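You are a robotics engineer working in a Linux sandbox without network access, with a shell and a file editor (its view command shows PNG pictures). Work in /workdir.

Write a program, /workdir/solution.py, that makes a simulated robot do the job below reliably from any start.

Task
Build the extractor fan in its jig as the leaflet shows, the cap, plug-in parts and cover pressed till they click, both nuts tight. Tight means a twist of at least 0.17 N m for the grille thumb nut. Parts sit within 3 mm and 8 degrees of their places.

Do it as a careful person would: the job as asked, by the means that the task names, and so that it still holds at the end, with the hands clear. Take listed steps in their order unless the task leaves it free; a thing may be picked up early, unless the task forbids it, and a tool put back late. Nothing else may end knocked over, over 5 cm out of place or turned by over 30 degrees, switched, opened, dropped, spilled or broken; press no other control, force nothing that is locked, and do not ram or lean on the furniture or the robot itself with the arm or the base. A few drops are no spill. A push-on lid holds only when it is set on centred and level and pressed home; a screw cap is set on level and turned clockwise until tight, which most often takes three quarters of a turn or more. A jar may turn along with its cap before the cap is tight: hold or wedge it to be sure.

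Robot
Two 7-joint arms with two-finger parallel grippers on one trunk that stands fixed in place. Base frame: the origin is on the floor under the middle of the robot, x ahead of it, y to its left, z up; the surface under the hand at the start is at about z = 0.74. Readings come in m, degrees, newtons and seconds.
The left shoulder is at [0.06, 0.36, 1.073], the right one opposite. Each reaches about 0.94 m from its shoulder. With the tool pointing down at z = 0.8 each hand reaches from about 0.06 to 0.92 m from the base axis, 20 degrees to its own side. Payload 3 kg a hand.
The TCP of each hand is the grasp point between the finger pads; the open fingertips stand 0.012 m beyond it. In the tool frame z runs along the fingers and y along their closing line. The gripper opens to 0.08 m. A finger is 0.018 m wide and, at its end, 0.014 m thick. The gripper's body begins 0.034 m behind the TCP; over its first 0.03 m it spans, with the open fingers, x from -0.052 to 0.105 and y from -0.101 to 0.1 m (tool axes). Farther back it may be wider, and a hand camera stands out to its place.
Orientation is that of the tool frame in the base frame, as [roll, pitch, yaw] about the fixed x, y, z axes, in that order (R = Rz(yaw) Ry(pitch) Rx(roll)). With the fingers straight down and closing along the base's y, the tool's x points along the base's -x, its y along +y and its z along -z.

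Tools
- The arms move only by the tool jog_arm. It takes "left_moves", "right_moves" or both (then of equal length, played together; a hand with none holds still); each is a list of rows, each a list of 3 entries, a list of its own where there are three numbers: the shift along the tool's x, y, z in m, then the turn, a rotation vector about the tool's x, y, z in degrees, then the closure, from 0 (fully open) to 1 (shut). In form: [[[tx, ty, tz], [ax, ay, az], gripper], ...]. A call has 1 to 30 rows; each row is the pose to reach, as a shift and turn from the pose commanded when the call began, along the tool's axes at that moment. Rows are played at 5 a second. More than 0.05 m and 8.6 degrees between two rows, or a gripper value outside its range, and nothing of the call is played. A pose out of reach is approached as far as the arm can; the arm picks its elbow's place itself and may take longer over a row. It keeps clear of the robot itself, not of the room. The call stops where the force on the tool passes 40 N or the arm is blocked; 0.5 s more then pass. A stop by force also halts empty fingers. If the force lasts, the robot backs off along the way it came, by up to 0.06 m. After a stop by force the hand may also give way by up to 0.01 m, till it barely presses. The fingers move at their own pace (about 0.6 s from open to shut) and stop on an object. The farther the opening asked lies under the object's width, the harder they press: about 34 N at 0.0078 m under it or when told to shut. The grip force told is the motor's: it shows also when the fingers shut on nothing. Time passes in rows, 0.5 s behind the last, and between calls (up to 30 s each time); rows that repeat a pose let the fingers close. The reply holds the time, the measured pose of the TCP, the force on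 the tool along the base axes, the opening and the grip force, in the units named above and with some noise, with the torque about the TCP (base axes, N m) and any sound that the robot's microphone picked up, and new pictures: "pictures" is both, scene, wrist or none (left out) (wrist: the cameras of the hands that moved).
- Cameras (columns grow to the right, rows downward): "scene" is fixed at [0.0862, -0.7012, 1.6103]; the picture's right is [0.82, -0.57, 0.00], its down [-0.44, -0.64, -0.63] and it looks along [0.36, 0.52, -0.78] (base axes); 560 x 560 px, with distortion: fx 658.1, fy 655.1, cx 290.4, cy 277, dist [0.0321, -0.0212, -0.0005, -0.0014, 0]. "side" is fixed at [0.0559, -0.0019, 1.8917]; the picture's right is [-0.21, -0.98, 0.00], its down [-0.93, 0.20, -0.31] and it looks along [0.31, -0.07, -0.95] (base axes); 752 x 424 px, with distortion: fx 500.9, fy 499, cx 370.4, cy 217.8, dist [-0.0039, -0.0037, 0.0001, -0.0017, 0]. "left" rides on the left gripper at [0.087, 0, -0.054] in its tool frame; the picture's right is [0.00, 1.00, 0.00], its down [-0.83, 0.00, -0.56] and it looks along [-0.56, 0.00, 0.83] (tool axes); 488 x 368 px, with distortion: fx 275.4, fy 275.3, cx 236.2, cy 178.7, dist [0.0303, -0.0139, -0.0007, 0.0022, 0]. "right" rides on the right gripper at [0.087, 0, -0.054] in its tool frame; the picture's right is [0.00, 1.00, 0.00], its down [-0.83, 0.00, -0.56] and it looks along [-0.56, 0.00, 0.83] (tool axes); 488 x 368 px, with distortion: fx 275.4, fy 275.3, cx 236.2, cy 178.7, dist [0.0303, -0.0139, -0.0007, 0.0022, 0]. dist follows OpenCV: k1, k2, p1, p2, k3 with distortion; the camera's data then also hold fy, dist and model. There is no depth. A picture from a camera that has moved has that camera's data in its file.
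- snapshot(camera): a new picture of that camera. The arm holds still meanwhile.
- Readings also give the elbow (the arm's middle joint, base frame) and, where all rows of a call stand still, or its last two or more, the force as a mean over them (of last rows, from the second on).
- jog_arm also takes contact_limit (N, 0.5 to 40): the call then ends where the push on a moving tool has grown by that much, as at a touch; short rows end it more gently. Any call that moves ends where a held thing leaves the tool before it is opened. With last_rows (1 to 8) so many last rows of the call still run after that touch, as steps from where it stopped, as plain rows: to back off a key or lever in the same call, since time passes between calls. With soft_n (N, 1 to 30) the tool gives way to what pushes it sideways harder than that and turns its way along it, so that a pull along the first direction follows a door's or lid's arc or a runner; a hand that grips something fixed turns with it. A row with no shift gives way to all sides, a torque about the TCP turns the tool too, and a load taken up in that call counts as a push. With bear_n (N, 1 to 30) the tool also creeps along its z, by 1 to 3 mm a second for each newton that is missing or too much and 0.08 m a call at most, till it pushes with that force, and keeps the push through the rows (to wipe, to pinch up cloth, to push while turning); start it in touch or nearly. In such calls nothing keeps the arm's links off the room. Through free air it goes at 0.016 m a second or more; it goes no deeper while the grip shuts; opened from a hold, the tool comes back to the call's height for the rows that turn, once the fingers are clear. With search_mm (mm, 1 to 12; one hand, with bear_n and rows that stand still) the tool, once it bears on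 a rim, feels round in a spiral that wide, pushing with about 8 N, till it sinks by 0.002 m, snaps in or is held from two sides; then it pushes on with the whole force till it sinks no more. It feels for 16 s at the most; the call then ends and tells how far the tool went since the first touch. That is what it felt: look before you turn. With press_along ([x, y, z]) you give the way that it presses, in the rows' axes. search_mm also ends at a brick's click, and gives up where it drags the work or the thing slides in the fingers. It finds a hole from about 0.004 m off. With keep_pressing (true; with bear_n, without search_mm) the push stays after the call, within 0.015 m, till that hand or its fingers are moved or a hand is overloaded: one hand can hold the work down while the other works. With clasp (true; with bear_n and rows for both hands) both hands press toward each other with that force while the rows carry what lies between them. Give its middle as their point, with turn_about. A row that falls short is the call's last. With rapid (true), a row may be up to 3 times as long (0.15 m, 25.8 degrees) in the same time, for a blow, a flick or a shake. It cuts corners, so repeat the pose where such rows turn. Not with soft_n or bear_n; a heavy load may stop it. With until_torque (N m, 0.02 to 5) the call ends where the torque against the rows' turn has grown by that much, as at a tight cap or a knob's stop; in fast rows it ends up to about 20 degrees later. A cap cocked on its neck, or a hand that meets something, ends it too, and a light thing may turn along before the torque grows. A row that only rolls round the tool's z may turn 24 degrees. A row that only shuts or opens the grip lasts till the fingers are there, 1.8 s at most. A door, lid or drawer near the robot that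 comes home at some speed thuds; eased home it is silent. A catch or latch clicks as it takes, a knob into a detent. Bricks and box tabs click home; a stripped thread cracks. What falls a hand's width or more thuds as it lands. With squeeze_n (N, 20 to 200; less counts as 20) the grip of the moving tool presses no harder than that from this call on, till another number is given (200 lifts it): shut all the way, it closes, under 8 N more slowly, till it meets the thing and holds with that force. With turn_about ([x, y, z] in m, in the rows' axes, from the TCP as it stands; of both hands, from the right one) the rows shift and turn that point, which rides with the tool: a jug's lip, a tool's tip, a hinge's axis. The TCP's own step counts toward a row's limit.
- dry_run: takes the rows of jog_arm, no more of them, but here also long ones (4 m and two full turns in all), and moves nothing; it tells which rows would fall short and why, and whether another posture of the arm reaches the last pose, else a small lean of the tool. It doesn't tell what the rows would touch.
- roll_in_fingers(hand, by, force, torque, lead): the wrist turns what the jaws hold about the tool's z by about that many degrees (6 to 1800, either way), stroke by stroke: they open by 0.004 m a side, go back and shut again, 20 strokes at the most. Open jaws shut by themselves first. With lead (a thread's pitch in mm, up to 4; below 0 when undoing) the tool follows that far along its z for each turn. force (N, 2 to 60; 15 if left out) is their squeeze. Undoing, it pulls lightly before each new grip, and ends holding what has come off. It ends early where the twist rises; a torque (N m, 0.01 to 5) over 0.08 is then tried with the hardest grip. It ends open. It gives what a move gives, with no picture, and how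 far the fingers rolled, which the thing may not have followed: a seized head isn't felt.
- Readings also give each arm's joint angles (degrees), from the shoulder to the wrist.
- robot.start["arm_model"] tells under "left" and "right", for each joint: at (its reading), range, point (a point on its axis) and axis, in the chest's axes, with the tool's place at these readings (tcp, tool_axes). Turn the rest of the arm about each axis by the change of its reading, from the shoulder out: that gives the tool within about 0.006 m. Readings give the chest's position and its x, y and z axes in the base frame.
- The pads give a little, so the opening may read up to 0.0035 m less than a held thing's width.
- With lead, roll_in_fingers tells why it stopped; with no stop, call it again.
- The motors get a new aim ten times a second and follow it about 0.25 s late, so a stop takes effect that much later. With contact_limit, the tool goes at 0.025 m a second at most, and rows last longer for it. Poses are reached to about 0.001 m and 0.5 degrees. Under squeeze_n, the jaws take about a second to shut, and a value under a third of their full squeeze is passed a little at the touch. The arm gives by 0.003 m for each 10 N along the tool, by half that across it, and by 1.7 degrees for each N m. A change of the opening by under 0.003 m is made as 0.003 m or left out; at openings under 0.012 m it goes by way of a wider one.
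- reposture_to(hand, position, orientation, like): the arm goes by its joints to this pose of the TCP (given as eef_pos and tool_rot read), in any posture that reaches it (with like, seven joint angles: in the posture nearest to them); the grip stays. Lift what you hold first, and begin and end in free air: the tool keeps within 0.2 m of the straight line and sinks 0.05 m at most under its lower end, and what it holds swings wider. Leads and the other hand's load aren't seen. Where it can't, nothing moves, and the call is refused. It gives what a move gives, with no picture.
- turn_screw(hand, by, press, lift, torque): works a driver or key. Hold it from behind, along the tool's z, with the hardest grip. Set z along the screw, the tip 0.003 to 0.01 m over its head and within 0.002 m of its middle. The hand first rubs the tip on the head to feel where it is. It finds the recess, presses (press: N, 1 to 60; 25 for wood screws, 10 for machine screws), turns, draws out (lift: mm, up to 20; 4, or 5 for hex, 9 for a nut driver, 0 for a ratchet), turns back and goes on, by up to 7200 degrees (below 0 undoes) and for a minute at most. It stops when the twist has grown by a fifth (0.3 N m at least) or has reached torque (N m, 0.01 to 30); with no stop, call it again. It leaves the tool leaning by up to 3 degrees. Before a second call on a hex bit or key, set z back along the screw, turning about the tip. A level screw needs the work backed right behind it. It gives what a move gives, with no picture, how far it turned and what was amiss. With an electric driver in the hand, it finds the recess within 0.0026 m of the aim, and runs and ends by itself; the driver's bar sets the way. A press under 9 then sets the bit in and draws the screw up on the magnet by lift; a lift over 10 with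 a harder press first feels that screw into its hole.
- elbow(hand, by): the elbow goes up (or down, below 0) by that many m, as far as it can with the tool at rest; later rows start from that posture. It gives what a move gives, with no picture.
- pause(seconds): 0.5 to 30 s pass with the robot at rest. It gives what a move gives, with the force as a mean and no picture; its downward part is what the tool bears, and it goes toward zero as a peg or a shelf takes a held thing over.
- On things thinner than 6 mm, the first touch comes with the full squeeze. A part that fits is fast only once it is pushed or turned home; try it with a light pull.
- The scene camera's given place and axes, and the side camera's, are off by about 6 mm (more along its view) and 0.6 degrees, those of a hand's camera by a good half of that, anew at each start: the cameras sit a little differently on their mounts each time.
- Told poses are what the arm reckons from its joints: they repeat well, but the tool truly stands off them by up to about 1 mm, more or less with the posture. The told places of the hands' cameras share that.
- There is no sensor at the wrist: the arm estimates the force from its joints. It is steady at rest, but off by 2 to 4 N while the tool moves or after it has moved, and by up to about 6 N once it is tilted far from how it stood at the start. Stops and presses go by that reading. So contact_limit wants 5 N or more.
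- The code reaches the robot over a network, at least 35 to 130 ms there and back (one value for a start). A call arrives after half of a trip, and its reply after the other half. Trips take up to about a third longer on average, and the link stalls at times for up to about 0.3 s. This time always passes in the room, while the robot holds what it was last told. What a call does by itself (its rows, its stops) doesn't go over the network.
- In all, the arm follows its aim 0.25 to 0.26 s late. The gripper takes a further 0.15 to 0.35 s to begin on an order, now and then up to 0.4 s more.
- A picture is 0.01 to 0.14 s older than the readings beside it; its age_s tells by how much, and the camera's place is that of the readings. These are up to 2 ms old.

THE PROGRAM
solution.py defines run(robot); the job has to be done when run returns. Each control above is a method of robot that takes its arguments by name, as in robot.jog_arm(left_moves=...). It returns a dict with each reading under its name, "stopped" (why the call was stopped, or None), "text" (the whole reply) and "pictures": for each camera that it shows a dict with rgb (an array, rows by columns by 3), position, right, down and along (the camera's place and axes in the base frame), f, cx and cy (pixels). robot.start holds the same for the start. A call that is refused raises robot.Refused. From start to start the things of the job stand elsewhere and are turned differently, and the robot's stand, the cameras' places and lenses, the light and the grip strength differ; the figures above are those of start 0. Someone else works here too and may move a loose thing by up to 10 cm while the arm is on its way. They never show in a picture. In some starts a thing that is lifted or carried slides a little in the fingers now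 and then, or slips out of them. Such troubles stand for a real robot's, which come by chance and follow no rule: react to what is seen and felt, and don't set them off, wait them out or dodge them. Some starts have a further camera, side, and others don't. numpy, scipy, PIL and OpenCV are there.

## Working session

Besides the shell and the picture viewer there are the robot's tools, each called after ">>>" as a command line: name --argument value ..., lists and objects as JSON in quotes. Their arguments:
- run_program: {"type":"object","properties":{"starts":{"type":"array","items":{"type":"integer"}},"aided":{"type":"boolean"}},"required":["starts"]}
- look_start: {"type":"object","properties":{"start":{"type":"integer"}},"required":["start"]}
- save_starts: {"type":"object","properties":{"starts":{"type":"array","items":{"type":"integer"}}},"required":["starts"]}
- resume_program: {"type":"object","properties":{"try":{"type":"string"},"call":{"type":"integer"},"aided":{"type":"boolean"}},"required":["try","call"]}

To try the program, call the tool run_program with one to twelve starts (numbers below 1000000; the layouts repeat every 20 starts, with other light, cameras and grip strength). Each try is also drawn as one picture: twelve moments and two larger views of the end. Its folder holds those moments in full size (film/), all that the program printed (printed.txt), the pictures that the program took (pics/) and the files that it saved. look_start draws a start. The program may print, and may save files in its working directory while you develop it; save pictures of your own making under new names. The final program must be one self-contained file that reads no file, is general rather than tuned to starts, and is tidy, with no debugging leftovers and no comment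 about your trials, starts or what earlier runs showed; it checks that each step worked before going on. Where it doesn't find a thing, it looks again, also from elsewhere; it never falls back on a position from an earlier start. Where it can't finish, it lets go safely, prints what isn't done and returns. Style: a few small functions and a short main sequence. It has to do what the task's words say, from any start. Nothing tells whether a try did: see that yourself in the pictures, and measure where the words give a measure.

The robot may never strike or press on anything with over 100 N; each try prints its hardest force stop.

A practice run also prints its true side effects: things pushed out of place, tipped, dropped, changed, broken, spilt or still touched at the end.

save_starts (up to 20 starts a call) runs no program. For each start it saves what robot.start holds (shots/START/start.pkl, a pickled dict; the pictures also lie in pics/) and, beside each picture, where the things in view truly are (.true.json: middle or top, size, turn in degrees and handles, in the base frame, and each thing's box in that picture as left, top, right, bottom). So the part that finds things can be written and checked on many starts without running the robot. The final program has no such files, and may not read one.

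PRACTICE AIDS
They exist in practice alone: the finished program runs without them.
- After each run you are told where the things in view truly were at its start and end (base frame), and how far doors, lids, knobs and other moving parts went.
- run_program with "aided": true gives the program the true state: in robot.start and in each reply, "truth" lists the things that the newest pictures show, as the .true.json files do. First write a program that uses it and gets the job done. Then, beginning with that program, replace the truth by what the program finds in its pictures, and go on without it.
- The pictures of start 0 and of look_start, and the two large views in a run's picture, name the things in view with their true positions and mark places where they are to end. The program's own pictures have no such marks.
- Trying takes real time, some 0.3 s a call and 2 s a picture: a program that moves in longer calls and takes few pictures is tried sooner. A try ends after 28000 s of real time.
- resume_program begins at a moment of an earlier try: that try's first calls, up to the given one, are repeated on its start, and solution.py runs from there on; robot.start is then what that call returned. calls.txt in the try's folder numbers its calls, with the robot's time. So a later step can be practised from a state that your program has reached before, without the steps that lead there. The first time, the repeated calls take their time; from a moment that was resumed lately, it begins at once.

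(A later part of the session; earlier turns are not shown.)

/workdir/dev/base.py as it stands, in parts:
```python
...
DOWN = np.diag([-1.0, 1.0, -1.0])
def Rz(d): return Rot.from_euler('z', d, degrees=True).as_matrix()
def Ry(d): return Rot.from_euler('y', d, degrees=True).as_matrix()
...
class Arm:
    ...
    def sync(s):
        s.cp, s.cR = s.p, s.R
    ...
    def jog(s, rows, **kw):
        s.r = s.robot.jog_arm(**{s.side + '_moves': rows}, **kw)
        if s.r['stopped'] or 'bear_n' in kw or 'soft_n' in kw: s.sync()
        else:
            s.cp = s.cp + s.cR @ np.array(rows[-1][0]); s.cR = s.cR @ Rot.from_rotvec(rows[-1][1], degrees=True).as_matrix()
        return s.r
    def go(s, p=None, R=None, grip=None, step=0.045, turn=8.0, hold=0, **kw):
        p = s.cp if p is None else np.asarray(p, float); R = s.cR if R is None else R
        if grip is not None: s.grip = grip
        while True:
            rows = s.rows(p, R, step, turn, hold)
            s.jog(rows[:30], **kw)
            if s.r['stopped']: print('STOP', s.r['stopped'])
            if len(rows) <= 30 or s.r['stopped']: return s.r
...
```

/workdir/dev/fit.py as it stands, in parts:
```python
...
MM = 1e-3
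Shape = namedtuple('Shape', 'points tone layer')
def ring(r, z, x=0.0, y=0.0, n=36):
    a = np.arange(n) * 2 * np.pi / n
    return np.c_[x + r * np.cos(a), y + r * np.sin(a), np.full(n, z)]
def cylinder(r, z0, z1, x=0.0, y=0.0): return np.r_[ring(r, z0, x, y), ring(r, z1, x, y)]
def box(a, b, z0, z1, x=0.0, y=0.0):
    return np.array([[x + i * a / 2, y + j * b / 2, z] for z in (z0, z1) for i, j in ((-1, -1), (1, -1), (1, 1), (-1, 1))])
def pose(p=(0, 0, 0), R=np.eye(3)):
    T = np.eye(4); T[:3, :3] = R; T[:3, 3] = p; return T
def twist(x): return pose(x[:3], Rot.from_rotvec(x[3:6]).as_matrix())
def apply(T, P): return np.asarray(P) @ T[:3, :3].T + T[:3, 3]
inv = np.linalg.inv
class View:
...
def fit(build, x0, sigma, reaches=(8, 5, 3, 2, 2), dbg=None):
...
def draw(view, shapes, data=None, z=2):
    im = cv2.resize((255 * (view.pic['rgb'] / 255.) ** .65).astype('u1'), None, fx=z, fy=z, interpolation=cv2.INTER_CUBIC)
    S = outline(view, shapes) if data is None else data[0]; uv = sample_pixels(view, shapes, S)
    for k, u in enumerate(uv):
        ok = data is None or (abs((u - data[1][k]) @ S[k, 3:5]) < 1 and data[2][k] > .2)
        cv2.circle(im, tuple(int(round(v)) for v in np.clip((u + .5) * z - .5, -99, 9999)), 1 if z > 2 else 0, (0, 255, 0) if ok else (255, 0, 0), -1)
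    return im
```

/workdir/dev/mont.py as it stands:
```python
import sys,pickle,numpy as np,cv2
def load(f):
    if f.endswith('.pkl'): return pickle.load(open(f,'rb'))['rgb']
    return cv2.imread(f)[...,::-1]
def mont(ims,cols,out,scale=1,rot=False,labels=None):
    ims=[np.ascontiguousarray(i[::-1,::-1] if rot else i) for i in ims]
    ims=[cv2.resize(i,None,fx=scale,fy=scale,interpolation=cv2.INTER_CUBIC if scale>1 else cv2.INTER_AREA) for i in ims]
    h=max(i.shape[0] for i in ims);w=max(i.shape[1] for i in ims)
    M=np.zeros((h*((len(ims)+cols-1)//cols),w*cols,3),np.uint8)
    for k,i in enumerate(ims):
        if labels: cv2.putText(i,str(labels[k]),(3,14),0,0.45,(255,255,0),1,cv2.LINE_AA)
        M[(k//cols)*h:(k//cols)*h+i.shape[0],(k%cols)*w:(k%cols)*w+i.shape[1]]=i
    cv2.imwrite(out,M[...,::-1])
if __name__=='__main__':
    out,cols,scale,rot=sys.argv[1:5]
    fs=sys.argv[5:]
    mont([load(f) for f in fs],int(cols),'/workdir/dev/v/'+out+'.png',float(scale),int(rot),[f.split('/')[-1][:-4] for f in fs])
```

>>> run_program --starts '[0,6,8]' --aided true

```text
start 0: the program ran to its end; ended at 65 s after 48 calls; force stops 0; side effects: none; picture: runs/006_start0/film.png
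truly, at the start (base frame, m): fan motor middle [0.355, 0.134, 0.775], turned 116.0 degrees; fan impeller middle [0.375, 0.336, 0.753], turned -141.0 degrees; capacitor middle [0.632, -0.143, 0.753], turned -119.0 degrees; grille spacer middle [0.303, -0.117, 0.755], turned -3.0 degrees; grille spacer middle [0.57, -0.196, 0.755], turned 55.0 degrees; fan grille middle [0.556, 0.337, 0.749], turned -54.0 degrees; shaft cap middle [0.341, 0.199, 0.747], turned 57.0 degrees; timer module middle [0.652, -0.037, 0.748], turned 90.0 degrees; damp sensor middle [0.37, -0.089, 0.748], turned -136.0 degrees; terminal block middle [0.437, -0.427, 0.747], turned 168.0 degrees; wiring cover middle [0.609, -0.407, 0.756], turned 69.0 degrees; grille thumb nut middle [0.482, -0.241, 0.747], turned -77.0 degrees; grille thumb nut middle [0.339, -0.185, 0.747], turned 18.0 degrees; fan housing middle [0.495, -0.05, 0.807], turned -90.0 degrees; extractor fan leaflet middle [0.799, -0.172, 0.873], turned -90.0 degrees
truly, at the end (base frame, m): fan motor middle [0.355, 0.134, 0.775], turned 116.0 degrees; fan impeller middle [0.375, 0.336, 0.753], turned -141.0 degrees; capacitor middle [0.632, -0.143, 0.753], turned -119.0 degrees; grille spacer middle [0.303, -0.117, 0.755], turned -3.0 degrees; grille spacer middle [0.57, -0.196, 0.755], turned 55.0 degrees; fan grille middle [0.556, 0.337, 0.749], turned -54.0 degrees; shaft cap middle [0.341, 0.199, 0.747], turned 57.0 degrees; timer module middle [0.652, -0.037, 0.748], turned 90.0 degrees; damp sensor middle [0.37, -0.089, 0.748], turned -136.0 degrees; terminal block middle [0.437, -0.427, 0.747], turned 168.0 degrees; wiring cover middle [0.609, -0.407, 0.756], turned 69.0 degrees; grille thumb nut middle [0.482,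 -0.241, 0.747], turned -77.0 degrees; grille thumb nut middle [0.339, -0.185, 0.747], turned 18.0 degrees; fan housing middle [0.495, -0.05, 0.807], turned -90.0 degrees; extractor fan leaflet middle [0.799, -0.172, 0.873], turned -90.0 degrees
C_right_0 [-0.1  0.3  0.4] [14.5, 28.7, 15.9, 93.1, 8.9, 89.0, 28.2]
C_right_1 [-0.2 -0.2 -0.1] [17.4, 15.9, 16.1, 118.7, 4.7, 58.7, 30.5]
C_right_2 [-0.2  0.5  0.3] [20.9, 6.9, 16.1, 133.7, -3.0, 39.9, 39.5]
C_right_3 [-0.  -0.2  0.5] [22.8, -9.0, 18.2, 138.0, 3.6, 50.8, 38.7]
C_right_4 [ 0.1 -0.   0.6] [21.6, 10.3, 16.6, 129.1, -4.6, 41.2, 101.2]
C_right_5 [0.3 0.1 0.8] [11.1, 6.4, 23.8, 134.8, -3.8, 39.3, -7.1]
C_right_6 [ 0.2 -0.1  0.4] [7.1, 8.3, 26.0, 132.5, -5.4, 40.3, -52.7]
C_right_7 [ 0.4 -0.4  0.3] [20.9, 21.7, 23.9, 111.8, -27.7, 69.5, -30.5]
C_right_8 [ 0.  -0.3  0.1] [1.3, 11.9, 31.7, 128.8, -9.3, 41.5, -95.4]
C_right_9 [0.1 0.2 0.2] [5.5, 8.3, 27.7, 132.7, -5.8, 39.9, -52.8]
C_right_10 [-0.5  0.3  0. ] [15.2, 7.1, 21.9, 133.9, -4.0, 39.7, 40.0]
C_left_0 [-0.3 -0.3 -0.8] [27.4, 38.5, 10.0, 76.8, 13.3, 93.1, 34.1]
C_left_1 [-0.   0.3 -0.1] [32.7, 24.7, 8.6, 104.8, 7.0, 62.4, 37.1]
C_left_2 [-0.2  0.  -0.4] [38.2, 16.2, 6.9, 120.2, -2.5, 43.8, 46.6]
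C_left_3 [-0.4  0.3  0.4] [39.8, 2.9, 9.4, 124.5, -0.3, 52.6, 49.4]
C_left_4 [0.1 0.2 0. ] [42.7, 19.7, 3.0, 114.5, -1.1, 46.0, 106.3]
C_left_5 [-0.3  0.   0.4] [26.8, 15.6, 16.8, 121.7, -6.4, 43.5, 2.8]
C_left_6 [-0.4  0.2  0.3] [20.0, 17.4, 22.1, 119.8, -9.3, 44.5, -42.1]
C_left_7 [-0.3  0.5  0.1] [35.1, 32.9, 17.7, 93.0, -25.2, 77.6, -27.9]
C_left_8 [ 0.1 -0.1 -0.2] [12.9, 21.4, 29.3, 115.8, -14.4, 46.0, -84.6]
C_left_9 [-0.3 -0.3  0.2] [18.7, 17.5, 23.4, 120.0, -9.8, 44.0, -41.9]
C_left_10 [-0.3 -0.1 -0.5] [32.8, 16.5, 12.5, 120.2, -5.1, 43.8, 48.3]

start 6: the program ran to its end; ended at 60 s after 48 calls; force stops 0; side effects: none; picture: runs/006_start6/film.png
truly, at the start (base frame, m): fan motor middle [0.493, 0.297, 0.775], turned -128.0 degrees; fan impeller middle [0.653, 0.394, 0.753], turned -7.0 degrees; capacitor middle [0.743, 0.029, 0.753], turned 154.0 degrees; grille spacer middle [0.467, 0.101, 0.755], turned 128.0 degrees; grille spacer middle [0.381, -0.234, 0.755], turned -85.0 degrees; fan grille middle [0.711, 0.191, 0.749], turned 97.0 degrees; shaft cap middle [0.416, 0.097, 0.747], turned -91.0 degrees; timer module middle [0.572, -0.356, 0.748], turned 3.0 degrees; damp sensor middle [0.524, 0.192, 0.748], turned 89.0 degrees; terminal block middle [0.447, -0.075, 0.747], turned 61.0 degrees; wiring cover middle [0.787, -0.307, 0.756], turned 8.0 degrees; grille thumb nut middle [0.725, -0.157, 0.747], turned 144.0 degrees; grille thumb nut middle [0.44, -0.415, 0.747], turned -140.0 degrees; fan housing middle [0.595, 0.0, 0.807], turned -90.0 degrees
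truly, at the end (base frame, m): fan motor middle [0.493, 0.297, 0.775], turned -128.0 degrees; fan impeller middle [0.653, 0.394, 0.753], turned -7.0 degrees; capacitor middle [0.743, 0.029, 0.753], turned 154.0 degrees; grille spacer middle [0.467, 0.101, 0.755], turned 128.0 degrees; grille spacer middle [0.381, -0.234, 0.755], turned -85.0 degrees; fan grille middle [0.711, 0.191, 0.749], turned 97.0 degrees; shaft cap middle [0.416, 0.097, 0.747], turned -91.0 degrees; timer module middle [0.572, -0.356, 0.748], turned 3.0 degrees; damp sensor middle [0.524, 0.192, 0.748], turned 89.0 degrees; terminal block middle [0.447, -0.075, 0.747], turned 61.0 degrees; wiring cover middle [0.787, -0.307, 0.756], turned 8.0 degrees; grille thumb nut middle [0.725, -0.157, 0.747], turned 144.0 degrees; grille thumb nut middle [0.44, -0.415, 0.747], turned -140.0 degrees; fan housing middle [0.595, 0.0, 0.807], turned -90.0 degrees; extractor fan leaflet middle [0.922, 0.099, 0.873], turned -84.0 degrees
C_right_0 [-0.9  0.4 -0.3] [21.3, 58.6, 13.5, 41.9, 5.6, 109.9, 31.9]
C_right_1 [-0.3  0.5  0.2] [21.9, 33.9, 12.0, 90.1, 1.4, 69.3, 31.8]
C_right_2 [-0.5  0.1  0.5] [25.7, 22.9, 10.2, 109.9, -5.3, 47.8, 38.7]
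C_right_3 [-0.4  0.4  0. ] [26.4, 9.3, 12.4, 116.3, -2.3, 54.8, 40.1]
C_right_4 [ 0.2 -0.2  0.1] [32.8, 26.2, 3.7, 104.3, -2.2, 49.6, 97.6]
C_right_5 [-0.1  0.2  0.3] [15.2, 23.2, 19.5, 110.9, -10.3, 47.4, -4.9]
C_right_6 [-0.4  0.3  0.1] [8.3, 26.1, 25.9, 107.9, -14.8, 49.3, -48.3]
C_right_7 [-0.3  0.1  0.2] [26.7, 39.5, 18.9, 82.7, -30.3, 79.7, -35.6]
C_right_8 [0.6 0.2 0.4] [2.7, 30.9, 32.7, 102.9, -20.7, 52.1, -90.4]
C_right_9 [0.1 0.5 0.3] [8.3, 26.0, 25.8, 108.0, -14.7, 49.0, -48.7]
C_right_10 [-0.2  0.3  0.6] [23.9, 23.0, 12.2, 110.0, -6.3, 47.5, 39.4]
C_left_0 [-0.7  0.  -0.4] [21.6, 57.9, 12.3, 43.0, 6.7, 109.3, 31.6]
C_left_1 [-0.1 -0.3  0.5] [23.1, 33.7, 10.5, 90.1, 2.2, 69.4, 31.6]
C_left_2 [-0.3 -0.1  0.3] [27.2, 22.8, 8.6, 110.0, -4.8, 47.5, 38.3]
C_left_3 [-0.3  0.4  0.3] [28.1, 9.1, 10.7, 116.5, -2.3, 54.6, 39.9]
C_left_4 [0.2 0.1 0.1] [33.9, 26.1, 2.4, 104.4, -1.2, 49.3, 96.8]
C_left_5 [0.3 0.3 0.8] [16.4, 23.1, 18.3, 110.7, -9.6, 47.7, -5.4]
C_left_6 [ 0.2 -0.2  0.3] [9.4, 25.9, 24.6, 107.9, -14.1, 49.2, -48.7]
C_left_7 [-0.7 -0.2  0.1] [27.5, 39.2, 17.8, 83.0, -29.8, 79.3, -36.1]
C_left_8 [-0.1  0.1  0.7] [3.7, 30.6, 31.6, 102.9, -19.8, 52.1, -91.0]
C_left_9 [ 0.1 -0.3 -0.2] [9.2, 25.9, 24.8, 108.0, -13.8, 49.0, -49.3]
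C_left_10 [-0.4 -0.2  0.4] [24.8, 23.0, 11.2, 109.8, -5.7, 47.8, 38.9]

start 8: the program ran to its end; ended at 62 s after 48 calls; force stops 0; side effects: none; picture: runs/006_start8/film.png
truly, at the start (base frame, m): fan motor middle [0.545, 0.227, 0.775], turned 18.0 degrees; fan impeller middle [0.325, 0.222, 0.753], turned 45.0 degrees; capacitor middle [0.511, -0.156, 0.753], turned -58.0 degrees; grille spacer middle [0.36, -0.332, 0.755], turned 58.0 degrees; grille spacer middle [0.329, 0.015, 0.755], turned 17.0 degrees; fan grille middle [0.412, 0.409, 0.749], turned -2.0 degrees; shaft cap middle [0.455, 0.22, 0.747], turned -117.0 degrees; timer module middle [0.509, -0.344, 0.748], turned -157.0 degrees; damp sensor middle [0.304, -0.261, 0.748], turned -169.0 degrees; terminal block middle [0.339, 0.104, 0.747], turned 137.0 degrees; wiring cover middle [0.63, -0.031, 0.756], turned 11.0 degrees; grille thumb nut middle [0.299, -0.023, 0.747], turned 173.0 degrees; grille thumb nut middle [0.326, -0.082, 0.747], turned 164.0 degrees; fan housing middle [0.495, 0.05, 0.807], turned -90.0 degrees
truly, at the end (base frame, m): fan motor middle [0.545, 0.227, 0.775], turned 18.0 degrees; fan impeller middle [0.325, 0.222, 0.753], turned 45.0 degrees; capacitor middle [0.511, -0.156, 0.753], turned -58.0 degrees; grille spacer middle [0.36, -0.332, 0.755], turned 58.0 degrees; grille spacer middle [0.329, 0.015, 0.755], turned 17.0 degrees; fan grille middle [0.412, 0.409, 0.749], turned -2.0 degrees; shaft cap middle [0.455, 0.22, 0.747], turned -117.0 degrees; timer module middle [0.509, -0.344, 0.748], turned -157.0 degrees; damp sensor middle [0.304, -0.261, 0.748], turned -169.0 degrees; terminal block middle [0.339, 0.104, 0.747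], turned 137.0 degrees; wiring cover middle [0.63, -0.031, 0.756], turned 11.0 degrees; grille thumb nut middle [0.299, -0.023, 0.747], turned 173.0 degrees; grille thumb nut middle [0.326, -0.082, 0.747], turned 164.0 degrees; fan housing middle [0.495, 0.05, 0.807], turned -90.0 degrees; extractor fan leaflet middle [0.811, 0.079, 0.873], turned -82.0 degrees
C_right_0 [-0.5 -0.2 -0.2] [21.5, 39.3, 18.1, 77.1, 9.1, 92.5, 36.6]
C_right_1 [-0.1  0.8  0.1] [25.2, 25.4, 16.9, 104.8, 3.0, 62.1, 39.7]
C_right_2 [-0.1  0.   0.7] [30.0, 16.5, 15.3, 120.2, -5.8, 43.9, 49.0]
C_right_3 [-0.4  0.1 -0.2] [31.1, 3.0, 18.2, 124.6, -0.8, 52.5, 49.9]
C_right_4 [-0.4  0.4 -0.1] [35.6, 19.8, 10.5, 114.9, -5.0, 45.5, 108.9]
C_right_5 [-0.1  0.2 -0.3] [19.2, 16.6, 24.6, 121.6, -9.6, 43.7, 4.7]
C_right_6 [0.1 0.2 0.3] [12.5, 18.7, 30.0, 119.4, -13.0, 45.1, -39.5]
C_right_7 [-0.1 -0.2  0.2] [29.9, 34.0, 24.2, 92.8, -28.7, 78.6, -25.8]
C_right_8 [ 0.2  0.4 -0.1] [5.9, 23.4, 36.8, 115.2, -18.6, 47.3, -81.6]
C_right_9 [-0.1 -0.2  0.5] [11.8, 18.7, 30.5, 119.7, -13.0, 44.7, -39.5]
C_right_10 [-0.1 -0.   0.4] [26.9, 16.8, 18.5, 120.2, -7.3, 43.9, 50.0]
C_left_0 [ 1.5 -0.9  0.2] [17.9, 28.7, 11.7, 92.4, 10.6, 89.5, 26.5]
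C_left_1 [ 1.5 -0.9  0.5] [21.7, 15.9, 11.7, 118.1, 5.7, 59.0, 29.8]
C_left_2 [ 0.8 -0.2  0. ] [25.3, 6.8, 11.7, 133.8, -2.2, 39.6, 38.6]
C_left_3 [-0.1 -0.2 -0.2] [27.1, -8.9, 13.9, 138.2, 2.7, 50.5, 39.1]
C_left_4 [-0.1  0.3 -0.2] [25.5, 10.1, 12.6, 129.2, -3.1, 41.0, 100.0]
C_left_5 [-0.  -0.3  0.1] [15.1, 6.4, 19.8, 134.7, -3.1, 39.5, -7.8]
C_left_6 [0.5 0.  0.2] [11.0, 8.1, 22.1, 132.6, -4.3, 40.0, -53.8]
C_left_7 [ 0.4 -0.4 -0. ] [24.2, 21.2, 20.4, 111.9, -26.9, 68.9, -31.0]
C_left_8 [0.  0.2 0.2] [5.1, 11.4, 27.8, 128.8, -7.8, 41.3, -96.7]
C_left_9 [0.2 0.2 0. ] [9.3, 8.2, 23.9, 132.5, -5.2, 40.3, -52.9]
C_left_10 [ 0.2 -0.8 -0.4] [18.5, 7.0, 18.6, 133.9, -3.5, 39.4, 39.8]
```

```bash
cd /workdir/dev; cat > g1.py <<'E'
from fit import *
from mont import mont
import sys
G0=dict(rimtop=8,rimbot=-3,sock=8,sy=-69,sx1=45,sx2=15,wall=3.8,dy=25,dr=48,cupr=24,cuptop=-35,stud=49.5,studtop=48,jig=4,wall2=3.8)
def housing(g):
    g={k:v*MM for k,v in g.items()}; w=2*g['wall']
    S=[Shape(box(.144,.2,g['rimbot'],g['rimtop']),1,0),
       Shape(box(.016+w,.024+w,0,g['sock'],-g['sx1'],g['sy']),-1,-1),
       Shape(box(.016+w,.016+w,0,g['sock'],-g['sx2'],g['sy']),-1,-1),
       Shape(cylinder(.009+g['wall2'],0,g['sock'],g['sx2'],g['sy']),-1,-1),
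       Shape(box(.014+w,.026+w,0,g['sock'],g['sx1'],g['sy']),-1,-1),
       Shape(ring(g['dr'],0,0,g['dy'],72),-1,-1)]
    S=[S[0]]+[s._replace(layer=1) for s in S[1:]]
    for s in (1,-1):
        S.append(Shape(cylinder(.003,0,g['studtop'],s*g['stud'],g['dy']-s*g['stud']),None,2))
    return S
FING=[Shape(np.r_[box(.02,.018,-.01,.013,0,s*.047),box(.024,.02,-.04,-.02,0,s*.058)],None,9) for s in (1,-1)]
def load(st,side): 
    V=[View(pickle.load(open(f'../runs/006_start{st}/C_{side}_{k}.pkl','rb'))) for k in range(11)]
    for v in V: v.tool=pose(v.pic['tcp'],v.pic['R'])
    return V
HP={0:(.495,-.05),6:(.595,0),8:(.495,.05)}
def moved(T,S): return [s._replace(points=apply(T,s.points)) for s in S]
def solve(st,side,G,free=(),dbg=None):
    V=load(st,side)
    def build(x):
        g=dict(G); 
        for k,v in zip(free,x[10:]): g[k]=v
        S=housing(g); H=twist([x[6],x[7],x[8],0,0,x[9]])
        return [(v,moved(inv(v.told@twist(x[:6]))@H,S)+moved(inv(v.told@twist(x[:6]))@v.tool,FING)) for v in V]
    x,q=fit(build,[0]*6+[*HP[st],.815,0]+[G[k] for k in free],[.003]*3+[.006]*3+[.003]*3+[.01]+[2]*len(free),(8,6,4,3,2,2),dbg)
    return V,build,x,q
if __name__=='__main__':
    free=[k for k in G0 if k not in ('cupr','cuptop','stud','studtop','jig')]
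    print(free)
    np.set_printoptions(precision=2,suppress=True,linewidth=200)
    for st in (0,6,8):
        for side in ('right','left'):
            d={}
            V,build,x,q=solve(st,side,G0,free,d)
            print(st,side,'q%.2f'%q,'rms%.2f'%np.sqrt(np.mean(d['r'][d['good']]**2)),x[:3]*1e3,np.degrees(x[3:6]),(x[6:9]-[*HP[st],.815])*1e3,'%.2f'%np.degrees(x[9]),x[10:])
            if st==0 and side=='right': mont([draw(v,s,dd) for (v,s),dd in list(zip(build(x),d['data']))[1:9:2]],2,'v/a.png')
E
time python3 g1.py
```

```text
['rimtop', 'rimbot', 'sock', 'sy', 'sx1', 'sx2', 'wall', 'dy', 'dr', 'wall2']
0 right q0.95 rms0.26 [ 3.24 -2.34  2.61] [-0.09  0.12  0.26] [-0.27  0.59 -2.17] -0.09 [  6.1    6.68   6.34 -69.12  45.04  15.94   3.41  25.05  47.91   4.89]
0 left q0.85 rms0.24 [-1.44  3.39 -0.37] [-0.08 -0.26 -0.01] [ 0.9   0.3  -2.43] -0.06 [  6.67   6.02  18.6  -68.99  45.09  14.15   3.28  25.12  47.86   3.16]
6 right q0.90 rms0.27 [ 1.52 -2.32 -0.39] [-0.05  0.11 -0.05] [ 0.3  -0.03 -1.63] -0.08 [  6.63  -3.94   6.17 -69.02  45.03  15.93   3.36  25.1   47.79   4.77]
6 left q0.96 rms0.26 [ 2.06 -0.42 -5.  ] [ 0.18  0.51 -0.16] [-1.    0.26 -1.97] 0.33 [  6.63   6.45   6.59 -68.92  45.05  15.98   3.29  25.11  47.85   4.8 ]
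8 right q0.93 rms0.29 [ 5.68 -1.78  6.02] [-0.16  0.23 -0.37] [ 0.17 -0.64 -1.53] 0.16 [  6.43   6.63   6.5  -68.98  44.98  15.96   3.33  25.    47.77   4.79]
8 left q0.95 rms0.25 [ 3.46  2.55 -2.83] [ 0.03  0.47 -0.17] [ 0.86 -0.47 -2.27] 0.17 [  6.67   6.45   6.69 -68.93  45.03  16.02   3.23  25.1   47.82   4.8 ]
real	0m3.621s
user	0m6.718s
sys	0m0.064s
```

View /workdir/dev/v/a.png

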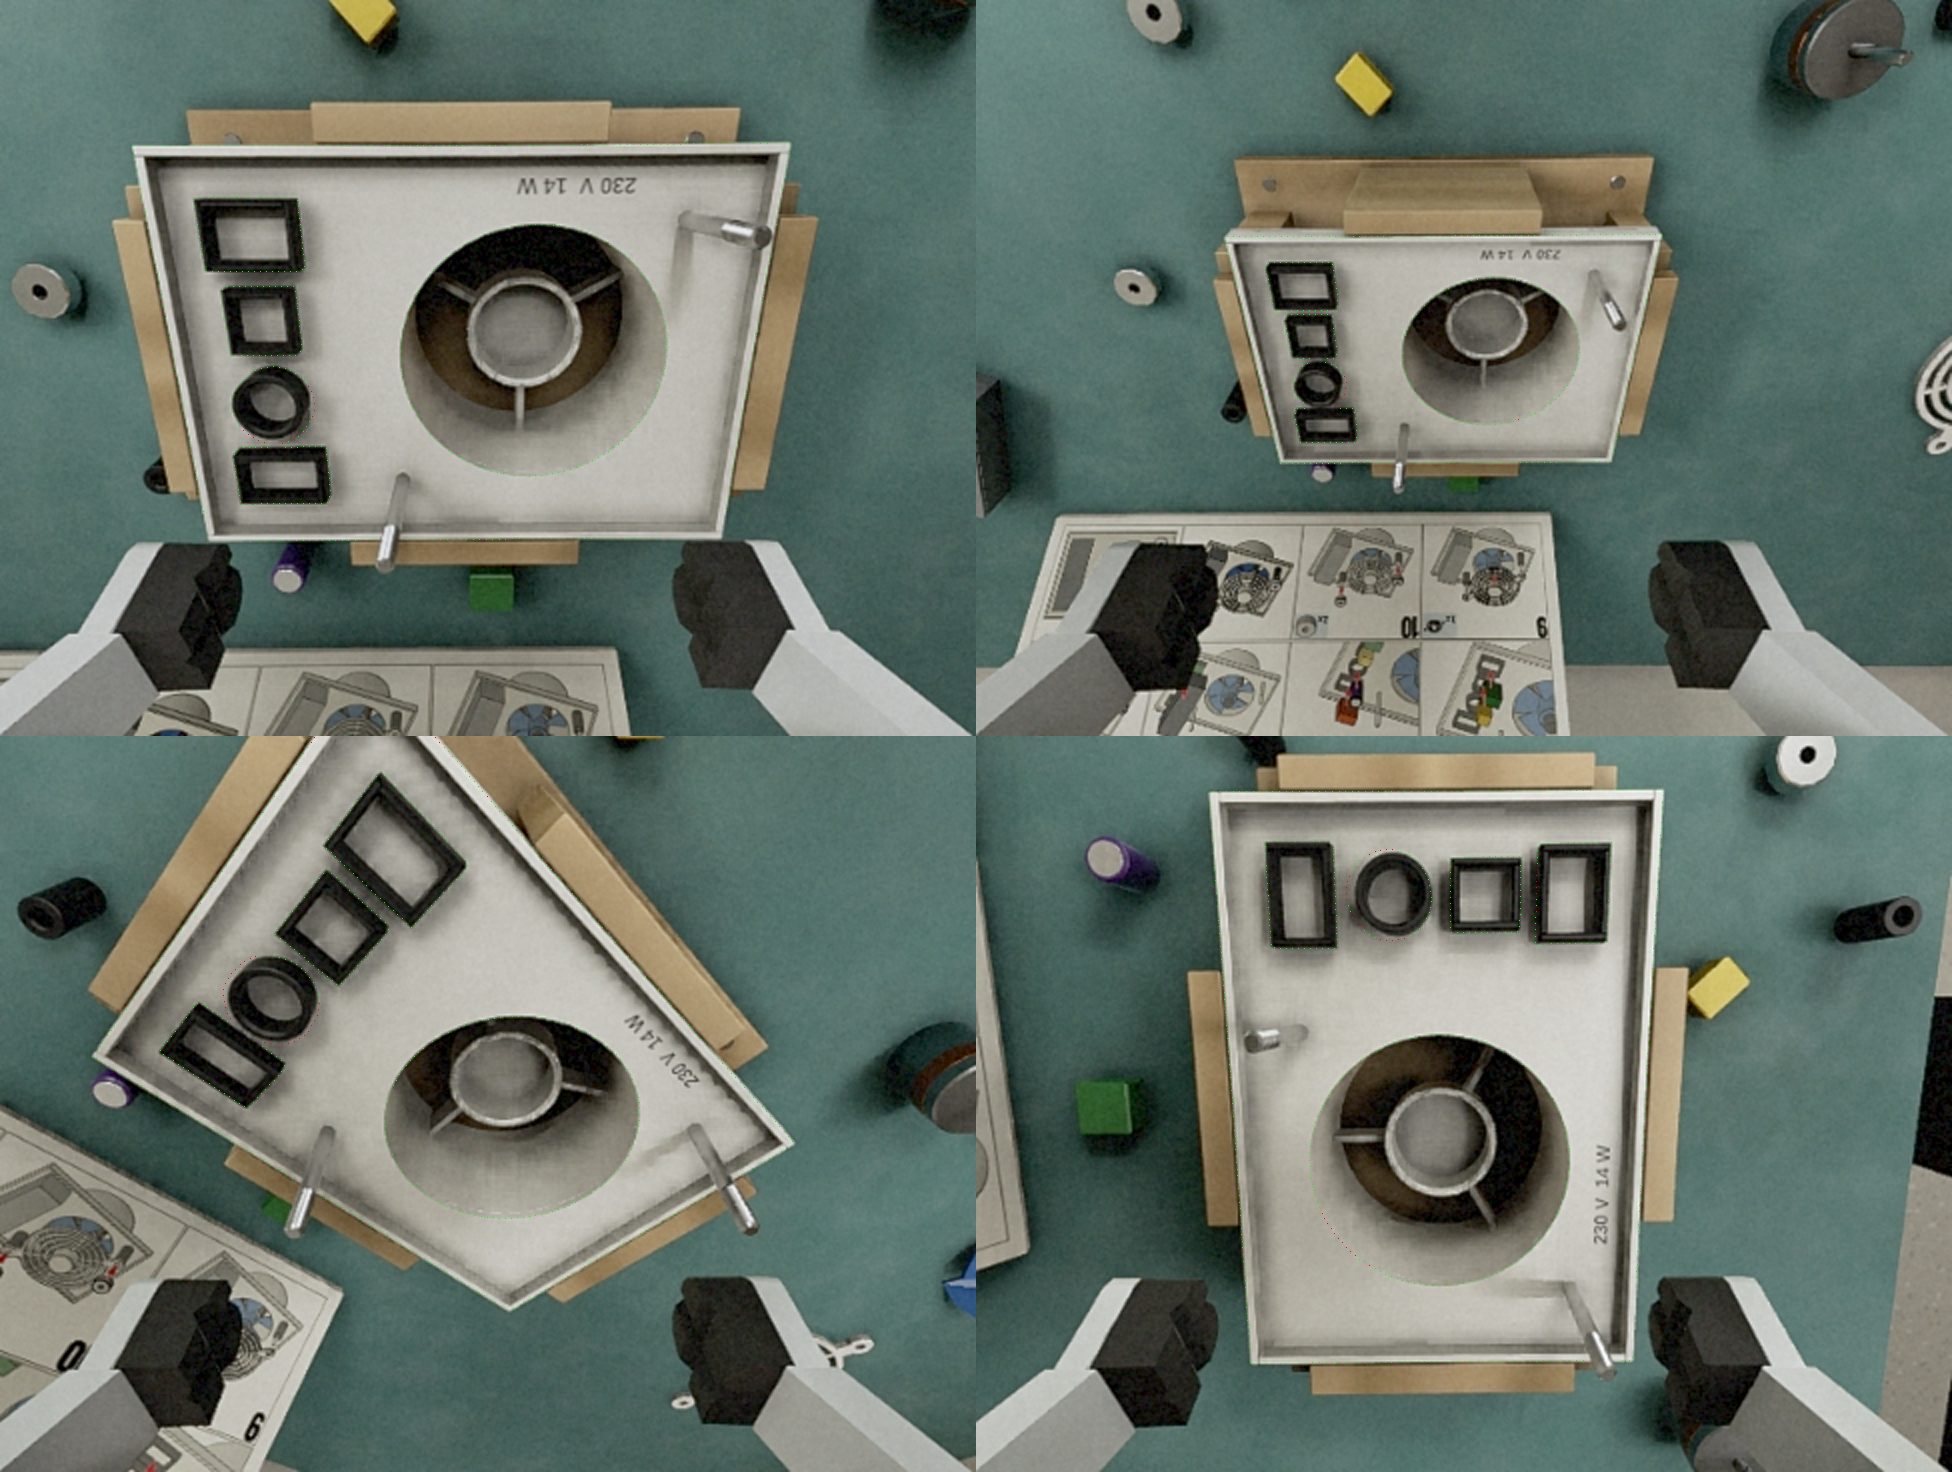

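```bash
cd /workdir/dev; cat > g2.py <<'E'
from g1 import *
import g1
G0=dict(rimtop=6.5,rimbot=-4,sock=6.5,sy=-69,x0=-45,x1=-16,x2=14,x3=45,wall=3.3,dy=25,dr=48,cupr=24,cupin=21,cuptop=-33,stud=49.5,studtop=50,studr=3,jig=4,wall2=3.3,jl=90,jl2=100,jx=84.5,jy=112.5,csock=6.5,bx=190,by=240,bz=-61)
def housing(g):
    g={k:v*MM for k,v in g.items()}; w=2*g['wall']
    S=[Shape(box(.144,.2,g['rimbot'],g['rimtop']),1,0),
       Shape(box(.016+w,.024+w,0,g['sock'],g['x0'],g['sy']),-1,1),
       Shape(box(.016+w,.016+w,0,g['sock'],g['x1'],g['sy']),-1,1),
       Shape(cylinder(.009+g['wall2'],0,g['csock'],g['x2'],g['sy']),-1,1),
       Shape(box(.014+w,.026+w,0,g['sock'],g['x3'],g['sy']),-1,1),
       Shape(ring(g['dr'],0,0,g['dy'],72),-1,1),
       Shape(ring(g['cupr'],g['cuptop'],0,g['dy'],72),1,2),
       Shape(ring(g['cupin'],g['cuptop'],0,g['dy'],72),-1,3),
       Shape(box(g['bx'],g['by'],g['bz'],g['bz']),0,-2)]
    for s in (1,-1):
        S.append(Shape(cylinder(g['studr'],0,g['studtop'],s*g['stud'],g['dy']-s*g['stud']),0,4))
        S.append(Shape(box(g['jx']-.0725,g['jl'],g['jig'],g['jig'],s*(g['jx']+.0725)/2,0),0,0))
        S.append(Shape(box(g['jl2'],g['jy']-.1005,g['jig'],g['jig'],0,s*(g['jy']+.1005)/2),0,0))
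    return S
g1.housing=housing
free=list(G0); X=[]
for st in (0,6,8):
    for side in ('right','left'):
        d={}
        V,build,x,q=solve(st,side,G0,free,d); X.append(list(x[10:])+[x[8]*1e3,q])
        if st==0 and side=='right': mont([draw(v,s,dd,3) for (v,s),dd in list(zip(build(x),d['data']))[6:7]],1,'v/a.png')
for k,c in zip(free+['z','q'],np.array(X).T): print(k,np.round(c,2))
E
python3 g2.py
```

```text
rimtop [6.79 6.84 6.67 6.8  6.73 6.65]
rimbot [-4.26 -4.01 -3.91 -3.72 -3.99 -3.36]
sock [6.36 6.49 6.18 6.5  6.47 6.66]
sy [-70.07 -69.92 -70.   -69.82 -75.42 -69.82]
x0 [-45.   -45.05 -44.96 -44.99 -45.04 -45.02]
x1 [-15.95 -16.   -15.93 -15.98 -16.   -16.05]
x2 [14.14 14.15 14.15 14.18 14.04 14.08]
x3 [45.12 45.12 45.08 45.12 44.91 44.97]
wall [3.42 3.29 3.37 3.31 3.33 3.22]
dy [24.14 24.15 24.12 24.2  18.58 24.13]
dr [47.93 47.84 47.78 47.84 47.76 47.78]
cupr [23.88 23.89 24.01 23.92 23.93 23.94]
cupin [20.87 20.81 20.77 20.83 20.83 20.76]
cuptop [-33.96 -33.96 -34.02 -33.95 -33.93 -33.98]
stud [48.99 49.01 48.96 49.03 48.97 48.98]
studtop [49.02 53.64 48.88 49.02 48.94 48.96]
studr [2.84 2.85 2.82 2.79 2.81 2.82]
jig [6.58 6.55 6.57 6.58 6.58 6.57]
wall2 [3.36 3.25 3.31 3.27 3.26 3.17]
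jl [91.84 87.5  91.78 87.59 76.76 87.54]
jl2 [100.    99.91  99.85  99.91 100.01  99.68]
jx [84.05 84.05 84.01 83.99 84.01 83.96]
jy [112.11 111.94 111.97 111.93 106.42 111.98]
csock [9.33 9.26 9.1  9.26 9.61 9.49]
bx [176.24 176.17 176.14 176.35 176.09 176.02]
by [233.   232.29 232.44 232.04 241.47 232.37]
bz [-64.96 -64.42 -64.38 -64.37 -63.71 -64.15]
z [812.88 812.61 813.37 813.08 813.46 812.76]
q [0.92 0.92 0.92 0.93 0.91 0.93]
```

View /workdir/dev/v/a.png

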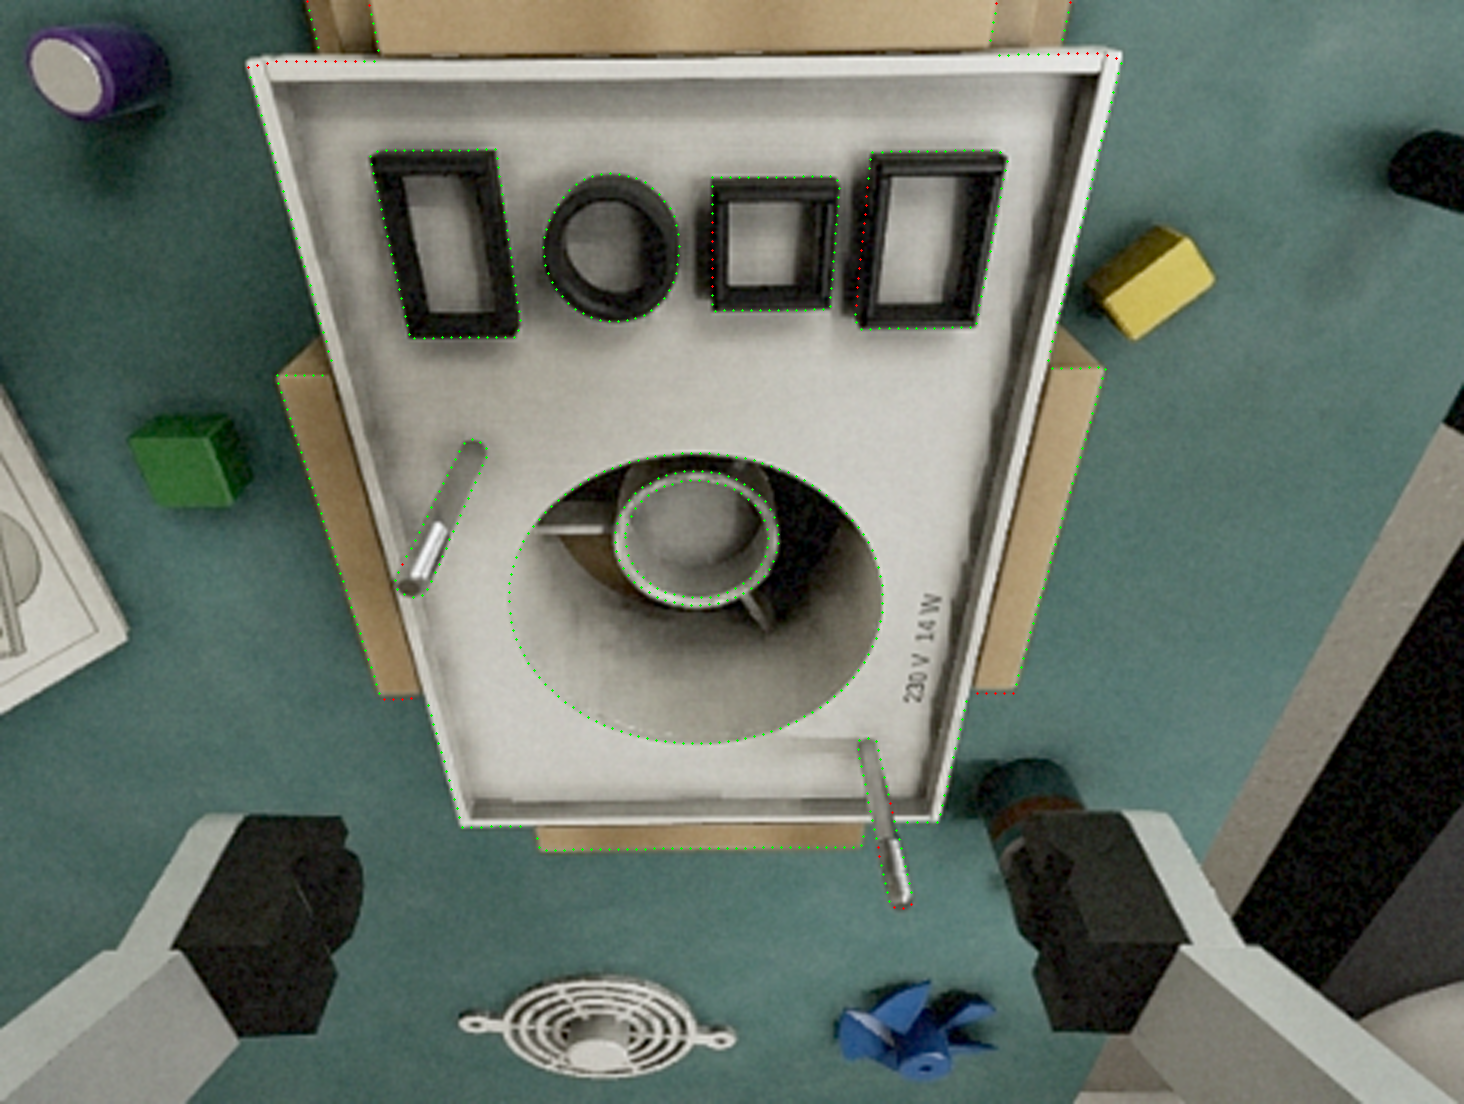

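```bash
cd /workdir; cat > dev/aid.py <<'E'
import json
LOG = open('log.txt', 'w')
def log(*a): print(*a, file=LOG); LOG.flush()
def extra(r):
    skip = ('left_', 'right_', 'chest', 'clock', 'truth', 'pictures', 'left joints', 'right joints')
    return ' | '.join(l for l in r['text'].split('\n') if not l.startswith(skip))
def note(a, label):
    r = a.r; s = a.side
    log('%6.1f %-14s' % (r['clock'], label), np.round(a.p * 1000, 1), r[s + '_tool_rot'], 'w%.1f' % (a.width * 1000), 'g', r[s + '_finger_force'], 'F', r[s + '_ft_force'], 'T', r[s + '_torque'], extra(r))
def tool(yaw, pitch=0): return Rz(yaw) @ Ry(pitch) @ DOWN
def mv(a, p=None, R=None, w=None, fine=0, **kw):
    p = a.p if p is None else np.array(p, float); R = a.R if R is None else R
    g = None if w is None else 1 - w / 0.08
    for k in range(1 + fine):
        a.sync(); a.go(p, R, grip=g, **kw)
        if a.r['stopped'] or np.linalg.norm(a.p - p) < 0.0002: break
def still(a, n, **kw):
    a.sync(); return a.jog([[[0, 0, 0], [0, 0, 0], a.grip]] * n, **kw)
def tell(a, *names, pic=None):
    r = a.robot.snapshot(camera=a.side)
    if pic: pickle.dump(dict(r['pictures'][a.side], tcp=a.p, R=a.R, width=a.width, side=a.side), open(pic + '.pkl', 'wb'))
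    for t in r['truth']:
        if any(n in t['name'] for n in names): log('      TRUTH', t['name'], t['centre'], t['yaw'], t['tilt'], t['foot_top_z'])
def pick(a, xy, z, yaw, w, label, sq=200):
    mv(a, [*a.p[:2], 0.95]); mv(a, [*xy, 0.95], tool(yaw), w=0.08)
    mv(a, [*xy, z + 0.05], tool(yaw), hold=1); tell(a, pic=label + '_pre')
    mv(a, [*xy, z], tool(yaw), w=w, fine=1, step=0.015, hold=1); note(a, label + ' at')
    a.grip = 1; still(a, 3, squeeze_n=sq); note(a, label + ' grip'); tell(a, label, pic=label + '_grip')
    mv(a, [*xy, 0.95], tool(yaw), step=0.03); note(a, label + ' up')
def hover(a, xy, z, yaw, label):
    mv(a, [*xy, 0.95], tool(yaw)); mv(a, [*xy, z], tool(yaw), fine=2, step=0.02, hold=1); note(a, label + ' hover'); tell(a, label, pic=label + '_hover')
def release(a, w, label):
    a.grip = 1 - w / 0.08; still(a, 2); note(a, label + ' open')
    mv(a, a.p + [0, 0, 0.04], step=0.02, hold=1); tell(a, label, 'housing', pic=label + '_done')
E
cat > dev/e5.py <<'E'
def run(robot):
    R_ = Arm(robot, 'right'); L = Arm(robot, 'left')
    mv(R_, [0.40, -0.5, 1.1])
    H = np.array([0.495, -0.05]); D = H + [0, 0.025]
    mv(L, [0.45, 0.1, 1.0], DOWN, hold=2); note(L, 'small')
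    for k in range(6):
        L.jog([[[0.0002, 0.0002 if k < 3 else -0.0002, 0], [0, 0, 0], 0]] * 2); note(L, 'small')
    pick(L, (0.355, 0.134), 0.80, 0, 0.03, 'motor')
    hover(L, D, 0.845, 0, 'motor')
    mv(L, [*D, 0.805], contact_limit=6, step=0.004); note(L, 'motor down')
    still(L, 3, bear_n=10); note(L, 'motor bear')
    release(L, 0.03, 'motor')
    pick(L, (0.375, 0.336), 0.77, 0, 0.04, 'impeller')
    hover(L, D, 0.866, 0, 'impeller')
    mv(L, [*D, 0.81], contact_limit=6, step=0.004); note(L, 'imp down')
    still(L, 3, bear_n=8, search_mm=3); note(L, 'imp search')
    release(L, 0.036, 'impeller')
    pick(L, (0.341, 0.199), 0.755, 0, 0.04, 'cap')
    hover(L, D, 0.85, 0, 'cap')
    mv(L, [*D, 0.82], contact_limit=6, step=0.004); note(L, 'cap down')
    still(L, 3, bear_n=25, search_mm=3); note(L, 'cap search')
    release(L, 0.036, 'cap')
E
cat dev/base.py dev/aid.py dev/e5.py > solution.py
```

```text
(no output)
```

>>> run_program --starts '[0]' --aided true

```text
start 0: the program ran to its end; ended at 116 s after 65 calls; force stops 0; side effects: none; picture: runs/007_start0/film.png
truly, at the start (base frame, m): fan motor middle [0.355, 0.134, 0.775], turned 116.0 degrees; fan impeller middle [0.375, 0.336, 0.753], turned -141.0 degrees; capacitor middle [0.632, -0.143, 0.753], turned -119.0 degrees; grille spacer middle [0.303, -0.117, 0.755], turned -3.0 degrees; grille spacer middle [0.57, -0.196, 0.755], turned 55.0 degrees; fan grille middle [0.556, 0.337, 0.749], turned -54.0 degrees; shaft cap middle [0.341, 0.199, 0.747], turned 57.0 degrees; timer module middle [0.652, -0.037, 0.748], turned 90.0 degrees; damp sensor middle [0.37, -0.089, 0.748], turned -136.0 degrees; terminal block middle [0.437, -0.427, 0.747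], turned 168.0 degrees; wiring cover middle [0.609, -0.407, 0.756], turned 69.0 degrees; grille thumb nut middle [0.482, -0.241, 0.747], turned -77.0 degrees; grille thumb nut middle [0.339, -0.185, 0.747], turned 18.0 degrees; fan housing middle [0.495, -0.05, 0.807], turned -90.0 degrees; extractor fan leaflet middle [0.799, -0.172, 0.873], turned -90.0 degrees
truly, at the end (base frame, m): fan motor middle [0.494, -0.024, 0.797], turned 130.0 degrees; fan impeller middle [0.494, -0.025, 0.812], turned -130.0 degrees; capacitor middle [0.632, -0.143, 0.753], turned -119.0 degrees; grille spacer middle [0.303, -0.117, 0.755], turned -3.0 degrees; grille spacer middle [0.57, -0.196, 0.755], turned 55.0 degrees; fan grille middle [0.556, 0.337, 0.749], turned -54.0 degrees; shaft cap middle [0.494, -0.025, 0.831], turned 46.0 degrees; timer module middle [0.652, -0.037, 0.748], turned 90.0 degrees; damp sensor middle [0.37, -0.089, 0.748], turned -136.0 degrees; terminal block middle [0.437, -0.427, 0.747], turned 168.0 degrees; wiring cover middle [0.609, -0.407, 0.756], turned 69.0 degrees; grille thumb nut middle [0.482, -0.241, 0.747], turned -77.0 degrees; grille thumb nut middle [0.339, -0.185, 0.747], turned 18.0 degrees; fan housing middle [0.494, -0.05, 0.807], turned -90.0 degrees; extractor fan leaflet middle [0.799, -0.172, 0.873], turned -90.0 degrees
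STOP stopped in row 8 (left hand): the force on the tool changed by as much as was asked; the commanded pose now lies on the row's line, as far along as the tool got
STOP stopped in row 4 (left hand): the force on the tool changed by as much as was asked; the commanded pose now lies on the row's line, as far along as the tool got
STOP stopped in row 5 (left hand): the force on the tool changed by as much as was asked; the commanded pose now lies on the row's line, as far along as the tool got
```

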